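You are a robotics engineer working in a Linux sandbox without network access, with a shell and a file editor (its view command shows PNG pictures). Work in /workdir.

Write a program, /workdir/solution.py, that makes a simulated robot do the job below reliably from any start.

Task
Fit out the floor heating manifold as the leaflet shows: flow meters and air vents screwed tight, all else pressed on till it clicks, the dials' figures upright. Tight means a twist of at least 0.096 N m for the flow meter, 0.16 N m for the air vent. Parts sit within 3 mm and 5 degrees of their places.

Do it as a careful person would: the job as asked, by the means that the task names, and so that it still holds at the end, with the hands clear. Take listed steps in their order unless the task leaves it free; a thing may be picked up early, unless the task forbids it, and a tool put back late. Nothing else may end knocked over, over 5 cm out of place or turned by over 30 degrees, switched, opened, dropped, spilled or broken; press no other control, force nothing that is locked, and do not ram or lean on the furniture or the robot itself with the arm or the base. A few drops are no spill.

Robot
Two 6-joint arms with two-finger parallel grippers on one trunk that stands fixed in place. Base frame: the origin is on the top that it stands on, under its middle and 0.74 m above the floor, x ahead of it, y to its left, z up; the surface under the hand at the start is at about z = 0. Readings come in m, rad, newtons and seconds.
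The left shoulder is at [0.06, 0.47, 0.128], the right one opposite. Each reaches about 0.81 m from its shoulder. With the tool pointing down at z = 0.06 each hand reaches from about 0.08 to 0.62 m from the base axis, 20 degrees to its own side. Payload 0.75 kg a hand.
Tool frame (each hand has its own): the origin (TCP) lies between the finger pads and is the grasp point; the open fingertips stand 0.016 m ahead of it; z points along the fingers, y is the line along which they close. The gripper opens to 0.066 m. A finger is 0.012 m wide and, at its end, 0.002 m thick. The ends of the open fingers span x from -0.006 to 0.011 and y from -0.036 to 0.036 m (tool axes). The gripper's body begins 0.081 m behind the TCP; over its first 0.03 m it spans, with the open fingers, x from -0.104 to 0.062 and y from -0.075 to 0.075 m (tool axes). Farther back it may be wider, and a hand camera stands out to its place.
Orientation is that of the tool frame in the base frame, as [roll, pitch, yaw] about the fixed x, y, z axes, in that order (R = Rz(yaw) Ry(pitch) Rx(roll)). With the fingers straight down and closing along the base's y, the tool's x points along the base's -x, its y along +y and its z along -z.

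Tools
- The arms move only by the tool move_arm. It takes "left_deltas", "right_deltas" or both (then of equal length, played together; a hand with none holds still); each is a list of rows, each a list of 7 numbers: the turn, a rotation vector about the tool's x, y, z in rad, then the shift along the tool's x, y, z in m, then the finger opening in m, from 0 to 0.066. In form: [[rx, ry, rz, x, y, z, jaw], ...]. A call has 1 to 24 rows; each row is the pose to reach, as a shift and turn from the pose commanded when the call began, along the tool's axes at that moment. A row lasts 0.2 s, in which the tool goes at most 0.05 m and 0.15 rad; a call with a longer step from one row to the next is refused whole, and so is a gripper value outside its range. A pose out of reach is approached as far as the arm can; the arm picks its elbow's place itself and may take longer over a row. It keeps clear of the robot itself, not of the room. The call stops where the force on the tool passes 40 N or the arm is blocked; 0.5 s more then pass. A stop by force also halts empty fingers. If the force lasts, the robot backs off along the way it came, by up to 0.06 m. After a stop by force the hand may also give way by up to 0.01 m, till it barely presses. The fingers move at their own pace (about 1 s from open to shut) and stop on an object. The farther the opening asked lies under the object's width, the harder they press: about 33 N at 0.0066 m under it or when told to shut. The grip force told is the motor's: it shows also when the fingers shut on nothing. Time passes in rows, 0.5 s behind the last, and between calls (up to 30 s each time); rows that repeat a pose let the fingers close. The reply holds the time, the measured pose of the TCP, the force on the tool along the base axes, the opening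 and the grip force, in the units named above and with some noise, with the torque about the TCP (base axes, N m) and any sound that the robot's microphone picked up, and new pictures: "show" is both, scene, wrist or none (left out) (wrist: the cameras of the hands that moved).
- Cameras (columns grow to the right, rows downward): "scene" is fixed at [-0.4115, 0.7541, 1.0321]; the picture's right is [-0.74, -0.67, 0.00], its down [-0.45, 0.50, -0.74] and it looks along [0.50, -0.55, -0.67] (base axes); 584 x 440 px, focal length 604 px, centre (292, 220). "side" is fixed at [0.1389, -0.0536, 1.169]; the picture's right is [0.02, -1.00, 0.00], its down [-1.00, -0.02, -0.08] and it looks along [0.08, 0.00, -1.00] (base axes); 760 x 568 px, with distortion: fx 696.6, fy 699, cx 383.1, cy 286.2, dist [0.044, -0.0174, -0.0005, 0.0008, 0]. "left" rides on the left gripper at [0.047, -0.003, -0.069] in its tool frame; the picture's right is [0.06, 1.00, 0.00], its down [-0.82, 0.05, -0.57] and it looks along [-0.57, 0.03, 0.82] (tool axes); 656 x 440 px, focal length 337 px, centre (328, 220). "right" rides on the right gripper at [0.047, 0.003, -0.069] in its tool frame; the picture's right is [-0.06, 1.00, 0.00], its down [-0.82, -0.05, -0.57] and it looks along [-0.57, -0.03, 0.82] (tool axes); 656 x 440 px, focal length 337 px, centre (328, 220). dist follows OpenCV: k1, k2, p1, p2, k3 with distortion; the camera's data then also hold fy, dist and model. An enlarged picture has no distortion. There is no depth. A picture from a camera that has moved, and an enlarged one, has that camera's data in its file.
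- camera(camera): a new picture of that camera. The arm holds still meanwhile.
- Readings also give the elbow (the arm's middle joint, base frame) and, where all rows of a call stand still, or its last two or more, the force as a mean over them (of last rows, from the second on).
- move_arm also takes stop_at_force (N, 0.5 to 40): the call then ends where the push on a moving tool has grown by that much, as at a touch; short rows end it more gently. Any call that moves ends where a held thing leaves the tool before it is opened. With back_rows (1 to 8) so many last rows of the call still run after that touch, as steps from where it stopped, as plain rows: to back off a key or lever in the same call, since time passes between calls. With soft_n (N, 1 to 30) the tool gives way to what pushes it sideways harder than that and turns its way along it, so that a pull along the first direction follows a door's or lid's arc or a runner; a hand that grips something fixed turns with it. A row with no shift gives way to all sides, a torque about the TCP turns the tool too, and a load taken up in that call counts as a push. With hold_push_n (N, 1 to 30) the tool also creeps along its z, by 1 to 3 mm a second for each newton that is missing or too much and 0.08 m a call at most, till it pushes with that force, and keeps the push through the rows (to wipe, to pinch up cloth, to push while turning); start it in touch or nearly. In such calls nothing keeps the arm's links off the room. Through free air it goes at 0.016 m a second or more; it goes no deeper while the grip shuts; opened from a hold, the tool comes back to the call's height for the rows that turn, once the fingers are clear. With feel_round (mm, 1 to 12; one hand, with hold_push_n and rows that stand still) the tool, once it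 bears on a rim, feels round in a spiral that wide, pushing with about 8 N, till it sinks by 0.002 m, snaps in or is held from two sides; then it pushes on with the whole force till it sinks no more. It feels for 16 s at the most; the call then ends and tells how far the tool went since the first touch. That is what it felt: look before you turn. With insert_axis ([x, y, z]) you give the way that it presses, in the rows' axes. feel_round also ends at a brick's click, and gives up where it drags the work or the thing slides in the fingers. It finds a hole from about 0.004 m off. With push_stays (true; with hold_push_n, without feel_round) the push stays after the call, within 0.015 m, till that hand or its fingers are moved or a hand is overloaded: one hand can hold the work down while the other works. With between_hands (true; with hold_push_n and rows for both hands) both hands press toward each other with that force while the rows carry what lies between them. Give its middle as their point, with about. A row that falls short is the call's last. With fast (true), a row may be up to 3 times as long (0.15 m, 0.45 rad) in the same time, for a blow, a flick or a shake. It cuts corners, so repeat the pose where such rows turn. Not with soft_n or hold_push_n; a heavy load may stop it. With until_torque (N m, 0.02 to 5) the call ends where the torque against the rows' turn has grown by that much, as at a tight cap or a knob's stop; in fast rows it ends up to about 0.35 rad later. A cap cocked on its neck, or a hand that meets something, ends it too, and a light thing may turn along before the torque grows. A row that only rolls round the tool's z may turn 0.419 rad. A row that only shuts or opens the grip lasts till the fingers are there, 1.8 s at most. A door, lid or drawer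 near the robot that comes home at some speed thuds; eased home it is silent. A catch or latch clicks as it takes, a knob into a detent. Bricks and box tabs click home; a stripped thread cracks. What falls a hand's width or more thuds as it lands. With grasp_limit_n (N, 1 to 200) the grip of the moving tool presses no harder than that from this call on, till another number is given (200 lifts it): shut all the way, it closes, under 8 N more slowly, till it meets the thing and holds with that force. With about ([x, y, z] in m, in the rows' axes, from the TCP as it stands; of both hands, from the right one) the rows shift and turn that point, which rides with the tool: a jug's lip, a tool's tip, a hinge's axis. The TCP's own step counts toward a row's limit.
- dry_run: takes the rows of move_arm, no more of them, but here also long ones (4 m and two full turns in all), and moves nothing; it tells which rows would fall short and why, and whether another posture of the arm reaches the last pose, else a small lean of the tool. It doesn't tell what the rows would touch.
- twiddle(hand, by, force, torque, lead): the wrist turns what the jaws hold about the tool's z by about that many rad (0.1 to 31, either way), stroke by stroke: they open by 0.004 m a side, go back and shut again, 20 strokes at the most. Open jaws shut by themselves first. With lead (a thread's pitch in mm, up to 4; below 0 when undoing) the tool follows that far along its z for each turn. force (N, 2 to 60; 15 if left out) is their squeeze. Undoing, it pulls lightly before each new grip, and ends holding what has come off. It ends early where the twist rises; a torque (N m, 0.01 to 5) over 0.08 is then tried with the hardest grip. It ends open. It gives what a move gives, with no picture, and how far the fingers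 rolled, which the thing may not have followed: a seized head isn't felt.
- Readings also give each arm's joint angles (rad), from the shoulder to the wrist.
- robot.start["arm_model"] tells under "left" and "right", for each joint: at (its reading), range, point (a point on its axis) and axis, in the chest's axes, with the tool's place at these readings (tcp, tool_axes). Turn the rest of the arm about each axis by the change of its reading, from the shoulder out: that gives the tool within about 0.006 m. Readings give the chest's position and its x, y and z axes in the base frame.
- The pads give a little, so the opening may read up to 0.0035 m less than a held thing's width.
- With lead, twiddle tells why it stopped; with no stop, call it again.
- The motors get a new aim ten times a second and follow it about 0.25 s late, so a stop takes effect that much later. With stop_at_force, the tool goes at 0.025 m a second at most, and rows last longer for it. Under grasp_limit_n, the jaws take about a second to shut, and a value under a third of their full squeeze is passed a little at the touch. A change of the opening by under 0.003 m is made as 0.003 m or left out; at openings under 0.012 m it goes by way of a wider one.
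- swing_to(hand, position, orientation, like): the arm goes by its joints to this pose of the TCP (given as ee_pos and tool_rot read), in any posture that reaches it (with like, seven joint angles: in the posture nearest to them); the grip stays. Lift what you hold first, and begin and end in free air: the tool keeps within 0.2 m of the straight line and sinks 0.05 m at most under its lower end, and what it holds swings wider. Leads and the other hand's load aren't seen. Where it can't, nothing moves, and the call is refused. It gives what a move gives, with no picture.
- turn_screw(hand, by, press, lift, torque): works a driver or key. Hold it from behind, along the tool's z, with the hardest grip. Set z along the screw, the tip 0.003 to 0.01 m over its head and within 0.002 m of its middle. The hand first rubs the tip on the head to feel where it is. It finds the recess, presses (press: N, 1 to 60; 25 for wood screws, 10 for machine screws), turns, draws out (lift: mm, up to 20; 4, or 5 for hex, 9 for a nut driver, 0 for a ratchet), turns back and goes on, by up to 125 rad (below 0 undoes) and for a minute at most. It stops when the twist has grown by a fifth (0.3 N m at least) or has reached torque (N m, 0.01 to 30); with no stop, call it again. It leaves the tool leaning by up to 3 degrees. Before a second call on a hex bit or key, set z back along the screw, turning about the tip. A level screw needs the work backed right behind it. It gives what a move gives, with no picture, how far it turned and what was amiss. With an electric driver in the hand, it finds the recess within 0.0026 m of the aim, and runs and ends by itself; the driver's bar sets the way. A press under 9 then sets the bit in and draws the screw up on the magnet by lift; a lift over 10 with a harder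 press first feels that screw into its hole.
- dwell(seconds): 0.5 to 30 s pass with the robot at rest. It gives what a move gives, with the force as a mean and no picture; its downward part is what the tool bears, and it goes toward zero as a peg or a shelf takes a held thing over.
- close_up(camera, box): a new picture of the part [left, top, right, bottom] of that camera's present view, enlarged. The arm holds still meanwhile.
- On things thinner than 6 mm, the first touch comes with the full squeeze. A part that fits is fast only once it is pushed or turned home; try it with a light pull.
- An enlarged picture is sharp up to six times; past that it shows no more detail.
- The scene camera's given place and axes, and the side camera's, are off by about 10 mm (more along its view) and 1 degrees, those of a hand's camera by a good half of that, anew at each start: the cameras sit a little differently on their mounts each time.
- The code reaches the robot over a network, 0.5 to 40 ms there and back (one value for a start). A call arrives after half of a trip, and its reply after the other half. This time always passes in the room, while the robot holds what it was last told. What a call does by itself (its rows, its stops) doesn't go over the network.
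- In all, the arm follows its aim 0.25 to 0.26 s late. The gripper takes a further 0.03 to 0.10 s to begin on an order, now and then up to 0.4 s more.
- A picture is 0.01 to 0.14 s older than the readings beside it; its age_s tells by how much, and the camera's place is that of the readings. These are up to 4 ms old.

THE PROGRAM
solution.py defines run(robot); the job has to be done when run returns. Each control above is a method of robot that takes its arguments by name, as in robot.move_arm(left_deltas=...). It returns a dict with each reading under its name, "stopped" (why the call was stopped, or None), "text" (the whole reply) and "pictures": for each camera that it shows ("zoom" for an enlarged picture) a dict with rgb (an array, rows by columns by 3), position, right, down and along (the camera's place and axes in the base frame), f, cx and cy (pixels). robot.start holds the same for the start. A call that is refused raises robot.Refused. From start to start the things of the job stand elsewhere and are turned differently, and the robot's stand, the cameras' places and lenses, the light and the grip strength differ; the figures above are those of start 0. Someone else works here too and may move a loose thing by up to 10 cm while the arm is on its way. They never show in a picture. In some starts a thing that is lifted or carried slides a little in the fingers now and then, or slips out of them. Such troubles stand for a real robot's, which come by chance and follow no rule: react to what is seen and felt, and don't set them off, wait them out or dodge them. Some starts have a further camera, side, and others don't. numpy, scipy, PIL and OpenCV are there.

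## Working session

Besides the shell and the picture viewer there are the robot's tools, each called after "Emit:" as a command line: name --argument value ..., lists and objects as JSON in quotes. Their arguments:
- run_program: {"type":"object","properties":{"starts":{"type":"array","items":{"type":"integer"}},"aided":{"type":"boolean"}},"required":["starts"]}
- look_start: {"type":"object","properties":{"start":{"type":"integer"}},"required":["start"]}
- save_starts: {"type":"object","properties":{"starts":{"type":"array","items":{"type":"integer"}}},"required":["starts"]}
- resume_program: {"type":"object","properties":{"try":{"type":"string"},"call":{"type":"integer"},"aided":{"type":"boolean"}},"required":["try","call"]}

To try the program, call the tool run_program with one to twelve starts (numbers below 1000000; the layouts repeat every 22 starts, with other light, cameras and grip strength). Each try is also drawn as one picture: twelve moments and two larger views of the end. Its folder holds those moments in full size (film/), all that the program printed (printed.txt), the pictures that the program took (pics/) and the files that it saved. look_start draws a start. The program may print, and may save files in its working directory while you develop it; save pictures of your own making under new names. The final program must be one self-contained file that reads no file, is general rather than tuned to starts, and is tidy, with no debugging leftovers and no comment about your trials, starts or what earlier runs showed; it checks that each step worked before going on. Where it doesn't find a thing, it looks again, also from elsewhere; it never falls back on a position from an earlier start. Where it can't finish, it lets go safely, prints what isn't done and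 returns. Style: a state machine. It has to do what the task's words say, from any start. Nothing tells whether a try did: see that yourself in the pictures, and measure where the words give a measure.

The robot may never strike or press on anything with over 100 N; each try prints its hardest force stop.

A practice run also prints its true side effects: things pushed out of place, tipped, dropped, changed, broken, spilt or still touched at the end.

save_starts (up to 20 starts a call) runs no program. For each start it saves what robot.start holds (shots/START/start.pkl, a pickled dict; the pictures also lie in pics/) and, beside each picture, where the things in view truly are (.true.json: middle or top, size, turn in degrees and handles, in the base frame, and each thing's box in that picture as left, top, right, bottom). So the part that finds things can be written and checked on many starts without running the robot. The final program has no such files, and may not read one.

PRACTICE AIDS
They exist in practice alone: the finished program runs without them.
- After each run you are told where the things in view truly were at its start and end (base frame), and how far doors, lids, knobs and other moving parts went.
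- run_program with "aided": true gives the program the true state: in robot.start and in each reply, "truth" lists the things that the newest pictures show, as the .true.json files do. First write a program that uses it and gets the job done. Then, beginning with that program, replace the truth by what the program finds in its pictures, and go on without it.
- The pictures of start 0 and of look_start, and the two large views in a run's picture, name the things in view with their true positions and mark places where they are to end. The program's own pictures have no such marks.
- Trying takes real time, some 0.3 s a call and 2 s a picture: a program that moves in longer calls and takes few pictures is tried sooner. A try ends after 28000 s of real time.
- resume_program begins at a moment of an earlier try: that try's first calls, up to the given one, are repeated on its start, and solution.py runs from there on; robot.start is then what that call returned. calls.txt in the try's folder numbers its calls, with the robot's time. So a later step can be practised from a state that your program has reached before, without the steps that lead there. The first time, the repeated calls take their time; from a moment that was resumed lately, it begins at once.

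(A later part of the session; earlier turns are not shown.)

```bash
cd /workdir && cat src/f_plan.py src/g_arm.py
```

```text
# ---------------------------------------------------------------- keeping clear

def skin(x0, x1, y0, y1, z0, z1, step=16):
    """Points about a step apart on the faces of a box, from sizes in mm."""
    axes = [np.linspace(a, b, 2 + int((b - a) / step)) for a, b in ((x0, x1), (y0, y1), (z0, z1))]
    points = np.stack(np.meshgrid(*axes), -1).reshape(-1, 3)
    return points[((points == (x0, y0, z0)) | (points == (x1, y1, z1))).any(1)] * MM


def finger_probes():
    """Points on the finger at +y when the grip is shut, and the room that each of them needs."""
    sections = np.array([[-68, -20, 22, 6, 27], [-52, -26, 31, 5.5, 27], [-30, -17, 20, 3.5, 20.3],
                         [0, -8, 13, 0.5, 7.2], [15.5, -5, 10, 0, 2.3]])
    points = []
    for z in (15.5, 11, 6, 0, -7, -15, -24, -34, -44, -54, -66):
        x0, x1, y0, y1 = (np.interp(z, sections[:, 0], column) for column in sections[:, 1:].T)
        points += [(x, y, z) for x in np.linspace(x0, x1, 4) for y in (y0, y1)]
    points = np.array(points) * MM
    return points, np.clip(-points[:, 2] * 0.05, 0, 3 * MM)


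FINGER_PROBES, FINGER_ROOM = finger_probes()
BODY_PROBES = np.concatenate([skin(-22, 25, -76, 76, -102, -75), skin(26, 63, -10, 10, -98, -71),
                              skin(-125, -62, -25, 25, -138, -92, 22), skin(-55, -30, -20, 20, -110, -86, 30)])


AMPLE, GOOD, BEARABLE = 6 * MM, 2 * MM, -4 * MM  # ratings of a pose
STAND_OFF, LIFT, HOVER = 45 * MM, 35 * MM, 10 * MM
SPINS = np.arange(36) * 10 * DEG


def backed(tool, distance):
    return tool.shifted(-distance * tool.axis)


@dataclass
class Strokes:
    """The poses and postures, one of the spins apart, through which a hand turns a screwed part."""
    arm: "Arm"
    tools: tuple
    postures: tuple
    lean: float

    @property
    def angle(self):
        return max(0, len(self.tools) - 1) * SPINS[1]

    @property
    def value(self):
        return self.angle / (1 + 0.6 * abs(self.lean) * self.angle)

    @property
    def path(self):
        """The postures less the first. An upright hand only rolls."""
        path = np.array(self.postures) - self.postures[0]
        return path if self.lean else path * np.eye(6)[5]

    @property
    def spin(self):
        return 0.135 if self.lean else 0.35


class Space:
    """The room as it is for one arm at one moment: what that arm reaches and what it keeps clear of."""

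    def __init__(self, arm, solids):
        self.arm, self.solids = arm, Solids(solids)

    def posture(self, tool, spare=0.0):
        """The joint readings for this pose of the tool, or None if the arm has not that much to spare there."""
        q = self.arm.joints(tool)
        margin = np.array([0, 0, 0.5, 0, 0, 0]) + spare
        if q is None or (q < JOINT_RANGE[0] + margin).any() or (q > JOINT_RANGE[1] - spare).any():
            return None
        return q

    def nearest_posture(self, tool):
        """The same for this pose, drawn toward the shoulder as far as needed."""
        inward = unit((self.arm.calibration.bench().inv(shoulder(self.arm.hand)) - tool.p) * (1, 1, 0))
        postures = (self.posture(tool.shifted(step * 0.015 * inward), 0.05) for step in range(12))
        return next((q for q in postures if q is not None), None)

    def clearance(self, q, jaw, enough, load=None):
        """The room round arm, hand and the balls (points in tool axes, radii) that stand for a held part.

        Room over the table counts fourfold, as its height is known best.
        """
        _, fore, tool = (self.arm.calibration.bench().inv @ link for link in
                         links(self.arm.hand, q + self.arm.calibration.offsets(self.arm.hand)))
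        finger = FINGER_PROBES + jaw / 2 * Y
        fingers, finger_room = np.r_[finger, finger * (1, -1, 1)], np.r_[FINGER_ROOM, FINGER_ROOM]
        limbs = np.r_[fore(np.outer(np.linspace(0, FOREARM, 7), Z)), tool(np.outer((-0.135, -0.165), Z))]
        groups = [(tool(fingers), finger_room), (tool(BODY_PROBES), 4 * MM), (limbs, 48 * MM)]
        if load is not None:
            groups.append((tool(load[0]), load[1]))
        least = KEEP_OUT.clearance(forward(self.arm.hand, q)(np.r_[fingers, BODY_PROBES]), 2 * MM, enough)
        for points, radii in groups:
            over_table = (points[:, 2] - radii).min()
            least = self.solids.clearance(points, radii, min(least, 4 * over_table))
            if least < -6 * MM:
                break
        return least

    def rate(self, tools, jaw, floor=-math.inf):
        """How good it is to pass through these poses: the least clearance, less a little for an awkward posture."""
        postures = [self.posture(tool, 0.09) for tool in tools]
        if any(q is None or np.abs(q - postures[0]).max() > 1.2 for q in postures):
            return -math.inf
        q = postures[0]
        awkward = MM * (0.5 * abs(q[3]) + 0.15 * abs(q[5]) + 4 * max(0, 0.95 - q[2]) + 4 * max(0, 0.6 - q[4])
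                        + 8 * abs(tools[0].R[2, 1]))
        least = AMPLE
        for q in postures:
            if least - awkward > floor:
                least = self.clearance(q, jaw, least)
        return least - awkward

    def strokes(self, point, jaw):
        """The best clockwise stroke about the upright through a point: a long one, with little lean."""
        best = Strokes(self.arm, [], [], 0)
        for lean in np.array([0, 12, -12, 22, -22, 32, -32, 42]) * DEG:
            grip = Pose(R=DOWN @ about_y(lean)) @ Pose(-6 * MM * Z)
            ring, run = [], []
            for spin in SPINS:
                tool = Pose(point, about_z(-spin)) @ grip
                q = self.posture(tool, 0.1)
                clear = q is not None and self.posture(backed(tool, STAND_OFF), 0.05) is not None
                ring.append((tool, q) if clear and self.clearance(q, jaw, 3 * MM) > 2 * MM else None)
            for stop in ring * 2:
                run = [] if not stop else run + [stop] if run and np.abs(stop[1] - run[-1][1]).max() < 0.6 else [stop]
                if len(run) > 3 and (strokes := Strokes(self.arm, *zip(*run), lean)).value > best.value:
                    best = strokes
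            if best.angle > np.pi:
                break
        return best

    def vantage(self, centre, distance, worth):
        """The posture, among those that aim the camera at the centre, whose view is worth most, and that worth."""
        mount, best = self.arm.calibration.mount(self.arm.hand), (0, None)
        for yaw in np.arange(12) * np.pi / 6:
            for tilt in np.array([17, 0, -18, 35]) * DEG:
                R = about_z(yaw) @ DOWN @ about_y(tilt)
                tool = Pose(centre - R @ mount(distance * unit(np.array([0, -0.3, 1]))), R)
                q = self.posture(tool, 0.1)
                if q is not None and tool.p[2] > 0.1:
                    effort = 1 + 0.06 * np.abs(q - self.arm.q).sum()
                    value = worth(tool @ mount) / effort
                    if value > best[0] and self.clearance(q, JAW_OPEN, 0.02) >= 0.02:
                        best = (value, q)
        return best

    def raised(self, q, height):
        tool = self.arm.calibration.tool(self.arm.hand, q)
        if tool.p[2] < height - 0.01:
            for inward in (0, 0.02, 0.05, 0.09):
                higher = self.posture(tool.shifted((height - tool.p[2]) * Z - inward * heading(q[0])))
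                if higher is not None and np.abs(higher - q).max() < 1.2:
                    return [higher]
        return []

    def route(self, goal, jaw, load=None):
        """Postures through which the arm gets to the goal, or None if it finds no clear way."""
        start, room = self.arm.q, 20 * MM
        ends = [(forward(self.arm.hand, q).p, self.clearance(q, jaw, room, load)) for q in (start, goal)]
        folded = [np.array([q[0], -0.3, 1.6, 0, 1.6, q[5]]) for q in (start, goal)]
        best, best_lack, lowest = None, 6 * MM, 0.12 if norm(ends[0][0] - ends[1][0]) > 0.05 else 0
        for height, middle in ((lowest, []), (0.2, []), (0.26, []), (0.32, []), (0.26, folded), (0, folded)):
            path = [*self.raised(start, height), *middle, *self.raised(goal, height), goal]
            lack = 0
            for q in dense([start, *path], 0.035):
                place = forward(self.arm.hand, q).p
                needed = min(room, *(there + 0.15 * norm(place - end) - 1 * MM for end, there in ends))
                lack = max(lack, needed - self.clearance(q, jaw, needed, load))
                if lack >= best_lack:
                    break
            if lack == 0:
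                return path
            if lack < best_lack:
                best, best_lack = path, lack
        return best


def dense(path, step):
    """Postures along a path, no more than a step apart in any of the long joints, or thrice that in the wrist."""
    weights = np.array([1, 1, 1, 0.4, 0.4, 0.3])
    return np.concatenate([np.linspace(a, b, 2 + int((np.abs(b - a) * weights).max() / step))[1:]
                           for a, b in zip(path, path[1:])])


# ---------------------------------------------------------------- moving an arm

COMPLIANCE = np.array([2.2, 2.2, 2.2, 13, 8, 20]) * 1e-3  # rad per N m
REST = np.array([0.0, -0.3, 1.6, 0, 1.85, 0])


class Mishap(Exception):
    """A move that could not be made, or that did not end as it should."""


def joint_lag(hand, q, way):
    """How far the command has to lead each joint against sag and friction, moving this way (-1 to 1)."""
    upper, fore, tool = links(hand, q)
    wrist = fore(FOREARM * Z)
    masses = ((0.8, (upper.p + fore.p) / 2), (0.7, (fore.p + wrist) / 2), (1.0, wrist + tool.R @ [-0.01, 0, 0.07]))
    joints = ((upper.p, Z, 0), (upper.p, upper.R[:, 1], 0), (fore.p, fore.R[:, 1], 1), (wrist, fore.axis, 2),
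              (wrist, fore.R @ about_z(q[3])[:, 1], 2), (wrist, tool.axis, 2))
    load = np.array([sum(9.8 * mass * (axis[1] * (centre - point)[0] - axis[0] * (centre - point)[1])
                         for mass, centre in masses[first:]) for point, axis, first in joints])
    friction = 1e-3 * (np.array([1.8, 2.8, 3, 3.5, 4.3, 4]) + 1.5 * np.abs(load))
    return way * friction - COMPLIANCE * load - np.array([0, 0.0021, 0, 0, 0, 0])


class Arm:
    """One arm, moved by its joints so that their friction and give can be allowed for."""

    def __init__(self, robot, hand, calibration):
        self.robot, self.hand, self.calibration = robot, hand, calibration
        self.grip, self.width, self.clicked = JAW_OPEN, 0, False
        self.take(robot.start)
        self.aim, self.in_step = self.q + joint_lag(hand, self.q, 0), False

    def take(self, reply):
        self.q = read_joints(reply, self.hand)
        self.jaw = reply[f"{self.hand}_opening"]
        self.force = np.array(reply[f"{self.hand}_ft_force"])
        self.twist = -np.array(reply[f"{self.hand}_ft_torque"]) @ read_pose(reply, self.hand).axis
        self.clicked |= any(line.startswith("heard") and "snap" in line for line in reply.get("text", "").splitlines())

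    @property
    def tool(self):
        return self.calibration.tool(self.hand, self.q)

    @property
    def at_rest(self):
        return np.abs(self.q - REST)[:3].max() < 0.2

    @property
    def holding(self):
        return self.grip == 0 and abs(self.jaw - self.width + 2 * MM) < 5.5 * MM

    def solids(self, q):
        upper, fore, tool = (self.calibration.bench().inv @ link for link in links(self.hand, q))
        return (placed([box(-45, 100, -45, 45, 0, 340)], upper) + placed([post(0, 0, 48, 0, 340)], fore)
                + placed([box(-125, 63, -76, 76, -200, -70), box(-26, 31, -60, 60, -70, 16)], tool))

    def joints(self, pose):
        return self.calibration.joints(self.hand, pose)

    def reach(self, pose, near):
        q = self.joints(pose)
        if q is None or np.abs(q - near).max() > 1:
            raise Mishap("a pose is out of reach")
        return q

    def command(self, control, **arguments):
        try:
            reply = control(**arguments)
        except self.robot.Refused as refusal:
            raise Mishap(f"refused: {refusal}") from None
        self.take(reply)
        if reply["stopped"] or "out of reach" in reply["text"]:
            self.aim, self.in_step = self.q, False
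            raise Mishap(f"stopped: {reply['stopped']}" if reply["stopped"] else "a pose is out of reach")

    def swing(self, q):
        """Goes to a posture by an absolute command, after which the aim is known exactly."""
        aim = q + joint_lag(self.hand, q, np.tanh((q - self.q) / 0.02))
        pose = forward(self.hand, aim)
        self.command(self.robot.swing_to, hand=self.hand, position=pose.p.tolist(),
                     orientation=Rotation.from_matrix(pose.R).as_euler("xyz").tolist(),
                     like=np.insert(aim * joint_signs(self.hand), 2, 0).tolist())
        self.aim, self.in_step = aim, True

    def send(self, aims, **options):
        """Plays these joint aims, a row each."""
        for batch in np.array_split(np.array(aims), math.ceil(len(aims) / 24)):
            start = forward(self.hand, self.aim).inv
            steps = [start @ forward(self.hand, aim) for aim in batch]
            rows = np.array([[*turn_vector(step.R), *step.p, min(self.grip, JAW_OPEN)] for step in steps])
            self.command(self.robot.move_arm, **{f"{self.hand}_deltas": rows.tolist()}, **options)
            self.aim = batch[-1]
            if np.abs(self.aim - self.q).max() > 0.15:
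                self.aim, self.in_step = self.q, False
                raise Mishap("the arm fell short")

    def play(self, aims, step, spin=0.135):
        """Passes through these aims in rows of about this step and spin."""
        way = np.array([self.aim, *aims])
        way = np.concatenate([way[:1]] + [np.linspace(a, b, 2 + int(np.abs(b - a).max() / 0.1))[1:]
                                          for a, b in zip(way, way[1:])])
        poses = [forward(self.hand, aim) for aim in way]
        twists = np.array([a.twist_to(b) for a, b in zip(poses, poses[1:])])
        rows = np.max([norm(twists[:, :3]) / spin, norm(twists[:, 3:]) / step,
                       np.abs(np.diff(way[:, :5], axis=0)).max(1) / 0.17], 0)
        rows = np.r_[0, np.cumsum(rows + 1e-6)]
        moments = np.linspace(0, rows[-1], 1 + math.ceil(rows[-1]))[1:]
        aims = np.array([np.interp(moments, rows, joint) for joint in way.T]).T
        self.send(aims, **({"fast": True} if spin > 0.15 else {}))

    def follow(self, path, step=0.045, spin=0.135, way=0, lead=0):
        """Moves through these postures. way: how the joints that stay still are to lean on their friction."""
        aims, before = [], self.q
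        for q in path:
            way = np.clip(way + (q - before) / 0.004, -1, 1)
            lag = joint_lag(self.hand, q, way) + lead
            aims += [before + lag, q + lag]
            before = q
        self.play(aims, step, spin)

    def bearing_down(self, point, force):
        """The way and the lead with which the hand presses straight down through a point with about this force."""
        slopes = jacobian(lambda angles: self.calibration.tool(self.hand, angles), self.q)
        sinking = np.linalg.solve(slopes, np.r_[0, 0, 0, -3 * MM * Z])
        wrench = np.r_[np.cross(point - self.tool.p, -force * Z), -force * Z]
        return {"way": np.clip(sinking / 0.004, -1, 1), "lead": COMPLIANCE * (slopes.T @ wrench)}

    def line(self, goal, step=0.02, within=None):
        """Moves the tool straight to a pose, and then corrects it till it is within so much of it."""
        start, path = self.tool, [self.q]
        count = 1 + int(norm(goal.p - start.p) / 0.015 + norm(start.twist_to(goal)[:3]) / 0.15)
        for k in range(count):
            path.append(self.reach(start.toward(goal, (k + 1) / count), path[-1]))
        self.follow(path[1:], step)
        for _ in range(4 if within else 0):
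            if norm((goal.p - self.tool.p) * (1, 1, 0.4)) > within:
                self.nudge(path[-1])

    def nudge(self, q):
        """A small correction: joints that have to turn back first take up their friction."""
        need, lag = q - self.q, self.aim - self.q
        edge = joint_lag(self.hand, q, 0.85 * np.sign(need))
        self.play([np.where(np.abs(need) < 0.0012, self.aim, q + np.where(need * (edge - lag) > 0, edge, lag))], 0.03)

    def press(self, tool, point, force):
        q, bearing = self.reach(tool, self.q), self.bearing_down(point, force)
        self.play([q + joint_lag(self.hand, q, bearing["way"]) + bearing["lead"]], 3 * MM)

    def relax(self):
        """Stops pressing."""
        self.play([self.q + joint_lag(self.hand, self.q, 0)], 0.03)

        self.grip = opening
        self.send([self.aim])

    def pinch(self, width):
        """Shuts the fingers on something this wide."""
        self.width = width
        self.set_grip(0)
        self.check_hold()

    def check_hold(self):
        if not self.holding:
            raise Mishap("the part is not in the grip")
```

```bash
cd /workdir && cat src/h_room.py src/i_choose.py
```

```text
# ---------------------------------------------------------------- what is known of the room

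@dataclass(eq=False)
class Seat:
    """A place on the manifold. The heights are those of the lower end of its part."""
    name: str
    kind: Kind
    spot: np.ndarray
    home: float          # when it is fitted
    entered: float       # when it rests in the seat, not yet pressed or screwed
    gate: float          # when it stands on the seat's rim
    mouth: float         # when it is just free of the seat
    torque: float = 0.0  # the twist that makes it tight, if it is screwed
    filled: bool = False
    fast: bool = False   # whether its part was heard to click or felt to be tight
    done: bool = False
    tries: int = 0
    turned: float = 0.0

    def at(self, height, spin=0.0):
        return Pose(self.spot + height * Z, about_z(spin))

    @property
    def part(self):
        return Part(self.kind, self.at(self.home if self.fast else self.entered))


def leaflet_seats():
    """All seats, in the order of the leaflet's steps."""
    def seat(where, kind, x, y, home, travel, gate, mouth=None, torque=0.0):
        heights = np.array([home, home + travel, gate, mouth or gate]) * MM
        return Seat(f"{kind.name} {where}", kind, np.array([x, y, 0]) * MM, *heights, torque)

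    circuits = list(enumerate(CIRCUITS_Y, 1))
    bars = list(zip(("on the flow bar", "on the return bar"), BARS, (RED_DIAL, BLUE_DIAL)))
    return [*(seat(n, METER, FLOW_X, y, PORT_TOP - 10, 4.5, PORT_TOP, torque=0.096) for n, y in circuits),
            *(seat(n, COLLAR, FLOW_X, y, PORT_TOP, 2, PORT_TOP + 12, PORT_TOP + 53) for n, y in circuits),
            *(seat(bar, VENT, x, VENT_Y, level + VENT_RISE - 10, 4.5, level + VENT_RISE, torque=0.16)
              for bar, (x, level, _), _ in bars),
            *(seat(n, RING, RETURN_X, y, VALVE_SHOULDER, 2, VALVE_TOP) for n, y in circuits),
            *(seat(n, ACTUATOR, RETURN_X, y, VALVE_SHOULDER + 4, 2, VALVE_SHOULDER + 12) for n, y in circuits),
            *(seat(bar, kind, x, POCKET_Y, level + POCKET_RISE - 16, 2, level + POCKET_RISE)
              for bar, (x, level, _), kind in bars)]


class Room:
    """The arms, the seats, the loose parts and the part in the hand, all in the manifold's frame."""

    def __init__(self, robot):
        self.robot, self.calibration = robot, Calibration(robot.start)
        self.arms = [Arm(robot, hand, self.calibration) for hand in HANDS]
        self.seats, self.loose = leaflet_seats(), []
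        self.leaflet = Pose(0.2 * X)
        self.held = self.taken = None  # a part as last seen and as first seen, in the axes of the tool that holds it
        self.cells = np.array([(x, y, 0.015) for x in np.arange(-0.46, 0.48, 0.025) for y in np.arange(-0.8, 0.86, 0.025)])
        self.cells[Solids(BENCH_SOLIDS[:2]).gaps(self.cells).min(0) < 0, 2] += BLOCK_TOP * MM
        self.interest = np.zeros(len(self.cells))
        for arm in self.arms:
            self.sight_fingers(arm, robot.start["pictures"][arm.hand])

    def on_table(self, points):
        x, y, _ = np.moveaxis(self.calibration.bench()(points), -1, 0)
        return (x > -0.1) & (x < 0.74) & (y > -0.72) & (y < 0.56)

    @property
    def fixtures(self):
        return BENCH_SOLIDS + placed(ROOM_SOLIDS, self.calibration.bench().inv) + placed(LEAFLET_SOLIDS, self.leaflet)

    def standing(self, arm):
        """The solids that are no parts, as they are to this arm."""
        return self.fixtures + [solid for other in self.arms if other is not arm for solid in other.solids(other.q)]

    def part_solids(self, without=()):
        return ([solid for seat in self.seats if seat.filled and seat not in without for solid in seat.part.solids]
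                + [solid for part in self.loose if part not in without for solid in part.solids])

    def space(self, arm, *without):
        """The room for an arm to move in, without these parts and seats, the other arm being at rest."""
        resting = [solid for other in self.arms if other is not arm for solid in other.solids(REST)]
        return Space(arm, self.fixtures + resting + self.part_solids(without))

    def sight_fingers(self, arm, picture):
        """Finds how the camera sits on the hand from where it sees the fingers."""
        mount_at, pivot = functools.partial(self.calibration.mount, arm.hand), np.zeros(3)
        fit = View(picture, mount_at()).locate(finger_edges(arm.jaw).placed, Pose(), pivot,
                                               self.calibration.spread(mount_at, pivot), 60, scales=(0.9, 0.95, 1, 1.05, 1.1))
        if fit.share > 0.6:
            self.calibration.absorb(mount_at, pivot, fit)

    def look(self, arm):
        """A new view from this hand. What it shows of the manifold corrects the calibration."""
        picture = self.robot.camera(camera=arm.hand)["pictures"][arm.hand]
        self.calibration.move_to(arm.hand, arm.q)
        camera_at = functools.partial(self.calibration.camera, arm.hand, arm.q)
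        view = View(picture, camera_at())
        for hull in finger_hulls(arm.jaw):
            view.hide(arm.tool(hull), 3)
        fingers = view.hidden.copy()
        if self.held:
            view.hide((arm.tool @ self.held.pose)(self.held.kind.shape.hull), 8)
        pivot = view.camera(0.2 * Z)
        spread = self.calibration.spread(camera_at, pivot)
        reach = 3 * norm(spread[3:]).max() * view.f / 0.2
        edges_at = functools.partial(self.landmarks, arm, view.camera.p)
        if reach > 14:
            steps = (-1, 0, 1) if reach > 120 else (0,)
            starts = [Pose(np.array([x, y, 0]) * norm(spread[3:])) for x in steps for y in steps]
            fit = max((view.locate(edges_at, start, pivot, spread, min(reach, 140), turns=(-0.08, 0, 0.08),
                                   scales=(0.93, 1, 1.07), shrink=3) for start in starts), key=lambda fit: fit.worth)
        else:
            fit = view.fit(edges_at, Pose(), pivot, spread, (10, 3))
        view.anchored = fit.count > (300 if reach > 40 else 100) and fit.share > (0.72 if reach > 40 else 0.5)
        if view.anchored:
            self.calibration.absorb(camera_at, pivot, fit)
        view.camera, view.hidden = camera_at(), fingers
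        return view

    def landmarks(self, arm, eye, pose):
        """The edges of the manifold and of the parts fitted to it."""
        local = pose.inv(eye)
        edges = Edges.join([bench_edges(local), *(seat.kind.shape.edges(seat.part.pose, local, 2.5 * MM)
                                                  for seat in self.seats if seat.done)])
        return edges[~Solids(self.standing(arm) + self.part_solids()).covers(edges.point, local)].placed(pose)

    def finder(self, arm, view):
        return Finder(view, self.standing(arm) + self.part_solids(self.loose), self.on_table)

    def missing(self, kind):
        """How many parts of this kind are not accounted for."""
        return (kind.count - sum(seat.filled for seat in self.seats if seat.kind is kind)
                - sum(part.kind is kind for part in self.loose))

    def scan(self, arm, view):
        """Brings the list of loose parts up to date with a view."""
        finder = self.finder(arm, view)
        for part in sorted(self.loose, key=lambda part: norm(part.middle - finder.eye)):
            in_sight = finder.colour_match(part)[0] * well_seen(part.middle, finder.eye)
            found = finder.again(part) if in_sight > 0.35 else None
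            if found:
                finder.claim(found)
                if found.doubt < 1.5 * part.doubt or norm(found.middle - part.middle) > 12 * MM:
                    part.pose, part.doubt = found.pose, found.doubt
                part.merit = max(part.merit, found.merit)
            elif in_sight > 0.75 and norm(part.middle - finder.eye) < 0.4:
                self.lose(part)
        kinds = [kind for kind in KINDS if not all(seat.filled for seat in self.seats if seat.kind is kind)]
        for found in finder.new_parts(kinds):
            twins = [part for part in self.loose if norm((part.middle - found.middle)[:2]) < 16 * MM + part.doubt / 2]
            if all(found.doubt < twin.doubt for twin in twins):
                self.loose = [part for part in self.loose if part not in twins] + [found]
        seen = self.sees(view, finder.standing, self.cells)
        self.interest[seen] *= np.where(norm(self.cells[seen] - finder.eye) < 0.4, 0.03, 0.3)

    def lose(self, part):
        """Strikes a part off the list and marks the table round it as worth a look."""
        self.loose = [other for other in self.loose if other is not part]
        self.wonder(part.middle)

    def wonder(self, point=None):
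        """Makes the table near this point worth a look, or else all of it."""
        open_ground = self.on_table(self.cells) & (Solids(self.fixtures[2:]).gaps(self.cells).min(0) > 0.01)
        if point is None:
            x, y, z = self.calibration.bench()(self.cells).T
            worth = np.where((x > 0) & (y < 0.48) & (y > -0.63) & (z < BLOCK_TOP * MM), 1, 0.25)
        else:
            worth = 8 * np.exp(-(norm((self.cells - point)[:, :2]) / 0.11) ** 2)
        self.interest = np.maximum(self.interest, worth * open_ground)

    @staticmethod
    def sees(view, solids, points):
        """Which of these points a view shows well enough to find a part there."""
        seen = well_seen(points, view.camera.p)
        for shift in (X, -X, Y, -Y):
            seen &= view.shows(view.project(points + 0.018 * shift))
        seen[seen] = ~solids.covers(points[seen], view.camera.p)
        return seen

    def vantage(self, arms, centre, distance, points, weights):
        """The arm and the posture from which most of these weighted points can be seen, or None."""
        best = (0, None, None)
        keep = (weights > 0.02 * weights.max()) & (norm(points - centre) < 0.4)
        for arm in arms:
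            solids = Solids(self.fixtures + self.part_solids(self.loose))
            view = View(self.robot.start["pictures"][arm.hand], self.calibration.mount(arm.hand))
            for hull in finger_hulls(JAW_OPEN):
                view.hide(hull)

            def worth(camera):
                view.camera = camera
                return weights[keep] @ self.sees(view, solids, points[keep])

            value, q = self.space(arm).vantage(centre, distance, worth)
            value *= 0.7 if arm.at_rest else 1
            if value > best[0]:
                best = (value, arm, q)
        return best[1:] if best[0] else None

    def next_vantage(self):
        """Where to look next for loose parts."""
        while self.interest.max() > 0.01:
            near = norm(self.cells[:, None, :2] - self.cells[None, self.interest > 0.01, :2]) < 0.13
            centre = self.cells[((near @ self.interest[self.interest > 0.01]) * self.interest ** 0.25).argmax()]
            found = (self.vantage(self.arms, centre, 0.33, self.cells, self.interest)
                     or self.vantage(self.arms, centre, 0.22, self.cells, self.interest))
            self.interest[norm(self.cells - centre) < 0.06] *= 0.4 if found else 0
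            if found:
                return found
        return None

    def sight_held(self, arm, view):
        """Finds how the part lies in the fingers: as first seen, unless it has slid. Tells whether it was seen."""
        shape = self.held.kind.shape

        def locate(part, sizes, reach, **options):
            pose, spread = arm.tool @ part.pose, np.diag(np.r_[np.array(sizes[:3]) * DEG, np.array(sizes[3:]) * MM])
            return view.locate(lambda there: shape.edges(there, view.camera.p), pose, pose(shape.middle),
                               np.kron(np.eye(2), arm.tool.R) @ spread, reach, **options)

        sure = self.taken.doubt == 0
        fit = locate(self.taken, (0.4, 0.4, 0.4, 0.3, 0.3, 0.3) if sure else (0.7, 0.7, 0.7, 2, 0.6, 2), 4 if sure else 16)
        slid = locate(self.held, (1.5, 8, 1.5, 5, 0.8, 5), 50, turns=(-0.3, -0.15, 0, 0.15, 0.3), scales=(0.88, 1, 1.13))
        lead = -0.02 if self.taken.doubt > 5 * MM else 0.13 if slid.share > 0.7 else 0.25
        if slid.share > fit.share + lead:
            fit, sure = slid, False
        if fit.share < 0.4:
            return False
        self.held.pose = arm.tool.inv @ fit.pose
        if not sure:
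            self.taken = Part(self.held.kind, self.held.pose)
        return True

    def sight_seated(self, arm, view, seat):
        """The pose of the part in a seat, or None if it is not seen there."""
        others = Solids(self.standing(arm) + self.part_solids([seat]))

        def edges_at(pose):
            edges = seat.kind.shape.edges(pose, view.camera.p)
            return edges[~others.covers(edges.point, view.camera.p)]

        spread = np.diag([2 * DEG, 2 * DEG, 0.01 * DEG, 0.6 * MM, 0.6 * MM, 3 * MM])
        fit = view.locate(edges_at, seat.part.pose, seat.part.pose.p, spread, 16)
        return fit.pose if fit.share > 0.45 else None



# ---------------------------------------------------------------- choosing grips

def best_spin(rate, spins=SPINS):
    """The best rating and its spin. rate(spin, floor) may give up once it is under the floor."""
    best = (BEARABLE, None)
    for spin in spins:
        if (score := rate(spin, best[0])) > best[0]:
            best = (score, spin)
    return best


@dataclass
class Pick:
    arm: Arm
    part: Part
    grip: Grip
    spin: float
    score: float
    relay: bool = False  # whether the part is to be laid down and taken anew

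    @property
    def tool(self):
        return self.grip.tool(self.part.pose, self.spin)


class Chooser:
    """Chooses arms, parts, grips and seats for one kind of part, in the room as it is now."""

    def __init__(self, room, kind, spoilt=()):
        """spoilt: picks that have failed, and that are the last resort."""
        self.room, self.kind, self.spoilt = room, kind, spoilt
        self.seats = [seat for seat in room.seats if seat.kind is kind and not seat.filled]
        self.space = functools.cache(room.space)
        self.seat_for = functools.cache(self.seat_for)

    def rate_visit(self, arm, part, tool, grip, floor):
        """How good this pose of the tool is for taking a loose part or laying it down."""
        if tool.axis[2] > -0.45:
            return -math.inf
        return self.space(arm, part).rate([tool, backed(tool, STAND_OFF), tool.shifted(LIFT * Z)], grip.opening, floor)

    def rate_pick(self, arm, part, grip, spin, floor):
        tool = grip.tool(part.pose, spin)
        failures = sum(pick.arm is arm and norm(pick.tool.p - tool.p) < 0.01 and norm(pick.tool.twist_to(tool)[:3]) < 0.4
                       for pick in self.spoilt)
        return self.rate_visit(arm, part, tool, grip, floor) - 1.5 * MM * failures

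    def rate_put(self, arm, seat, grip, spin, floor):
        tools = [grip.tool(seat.at(height), spin) for height in (seat.home, seat.mouth + HOVER)]
        return self.space(arm).rate([*tools, backed(tools[0], STAND_OFF)], grip.opening, floor)

    def seat_for(self, arm, grip, spins=tuple(SPINS)):
        """The rating, spin and seat for a part in this grip. Far seats come first, as near parts would bar the way."""
        home = self.room.calibration.bench().inv(shoulder(arm.hand))
        best = (BEARABLE, None, None)
        for seat in sorted(self.seats, key=lambda seat: seat.tries - norm(seat.spot - home)):
            score, spin = best_spin(functools.partial(self.rate_put, arm, seat, grip), spins)
            if score > best[0]:
                best = (score, spin, seat)
            if best[0] > GOOD:
                break
        return best

    def candidates(self, parts, grips):
        pairs = [(arm, part) for arm in self.room.arms for part in parts]
        bench = self.room.calibration.bench()
        distance = {pair: norm(bench(pair[1].middle) - shoulder(pair[0].hand)) for pair in pairs}
        return [(*pair, grip) for grip in grips for pair in sorted(pairs, key=distance.get) if distance[pair] < 0.8]

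    def direct(self, parts):
        """The best pick from which a part goes straight to a seat, or None."""
        best = None
        for arm, part, grip in self.candidates(parts, self.kind.grips):
            def rate(spin, floor):
                score = self.rate_pick(arm, part, grip, spin, floor)
                if part.read and score > floor:
                    return min(score, self.seat_for(arm, grip, (spin,))[0])
                return score

            if self.seat_for(arm, grip)[0] > (best.score if best else BEARABLE):
                score, spin = best_spin(rate)
                score = min(score, self.seat_for(arm, grip)[0])
                if score > (best.score + 0.5 * MM if best else BEARABLE):
                    best = Pick(arm, part, grip, spin, score)
                if score > GOOD:
                    break
        return best

    def by_way_of_table(self, parts, grips):
        """The best pick from which a part can be laid down where a direct pick gets it, or None."""
        picks = []
        for arm, part, grip in self.candidates(parts, grips):
            score, spin = best_spin(functools.partial(self.rate_pick, arm, part, grip))
            if spin is not None:
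                picks.append(Pick(arm, part, grip, spin, score, relay=True))
            if sum(pick.score > GOOD for pick in picks) >= 4:
                break
        picks.sort(key=lambda pick: -min(pick.score, GOOD))
        return next((pick for pick in picks[:8] if self.stage(pick.arm, pick.grip, pick.part)), None)

    def choose(self):
        parts = sorted((part for part in self.room.loose if part.kind is self.kind), key=lambda part: -part.merit)
        parts = [part for part in parts if part.on_seat] or parts[:len(parts) + self.room.missing(self.kind)]
        best = self.direct(parts)
        for grips in (self.kind.grips, self.kind.rough):
            if not best or best.score < 0.5 * MM:
                relay = self.by_way_of_table(parts, grips)
                best = relay if relay and (not best or relay.score > best.score + 1.5 * MM) else best
        return best

    def free_spots(self, *without):
        """Open places on the table, those that both arms reach best first."""
        cells = self.room.cells[self.room.on_table(self.room.cells)]
        gaps = Solids(self.room.fixtures + self.room.part_solids(without)).gaps(cells).min(0)
        base = self.room.calibration.bench()(cells)
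        cost = np.max([norm(base - shoulder(hand)) for hand in HANDS], 0) - 2 * np.minimum(gaps, 0.07)
        spots = []
        for k in np.argsort(cost):
            if gaps[k] > 0.04 and base[k, 0] > 0.05 and all(norm(cells[k] - spot) > 0.06 for spot in spots):
                spots.append(cells[k])
                yield cells[k]

    def stagings(self, arm, grip, part=None):
        """Ways to lay down a part in this grip: as the part lying there and the tool's pose."""
        tilts = [tilt for tilt in self.kind.rests if tilt < 180]
        for spot in itertools.islice(self.free_spots(part), 30):
            for tilt, lift in itertools.product(tilts, (1 * MM, 6 * MM)):
                for bearing in np.arange(0, 360, 45 if tilt else 360) * DEG:
                    laid = self.kind.at_rest(spot, tilt, bearing)
                    tool_at = functools.partial(grip.tool, laid.pose.shifted(lift * Z))
                    score, spin = best_spin(lambda spin, floor: self.rate_visit(arm, part, tool_at(spin), grip, floor))
                    if score > 0:
                        yield laid, tool_at(spin)

    def stage(self, arm, grip, part=None):
        """The first of these from which a direct pick gets the part, or None."""
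        for count, (laid, tool) in enumerate(itertools.islice(self.stagings(arm, grip, part), 24)):
            onward = self.direct([laid])
            if onward and onward.score > (GOOD if count < 8 else 0):
                return laid, tool
        return None
```

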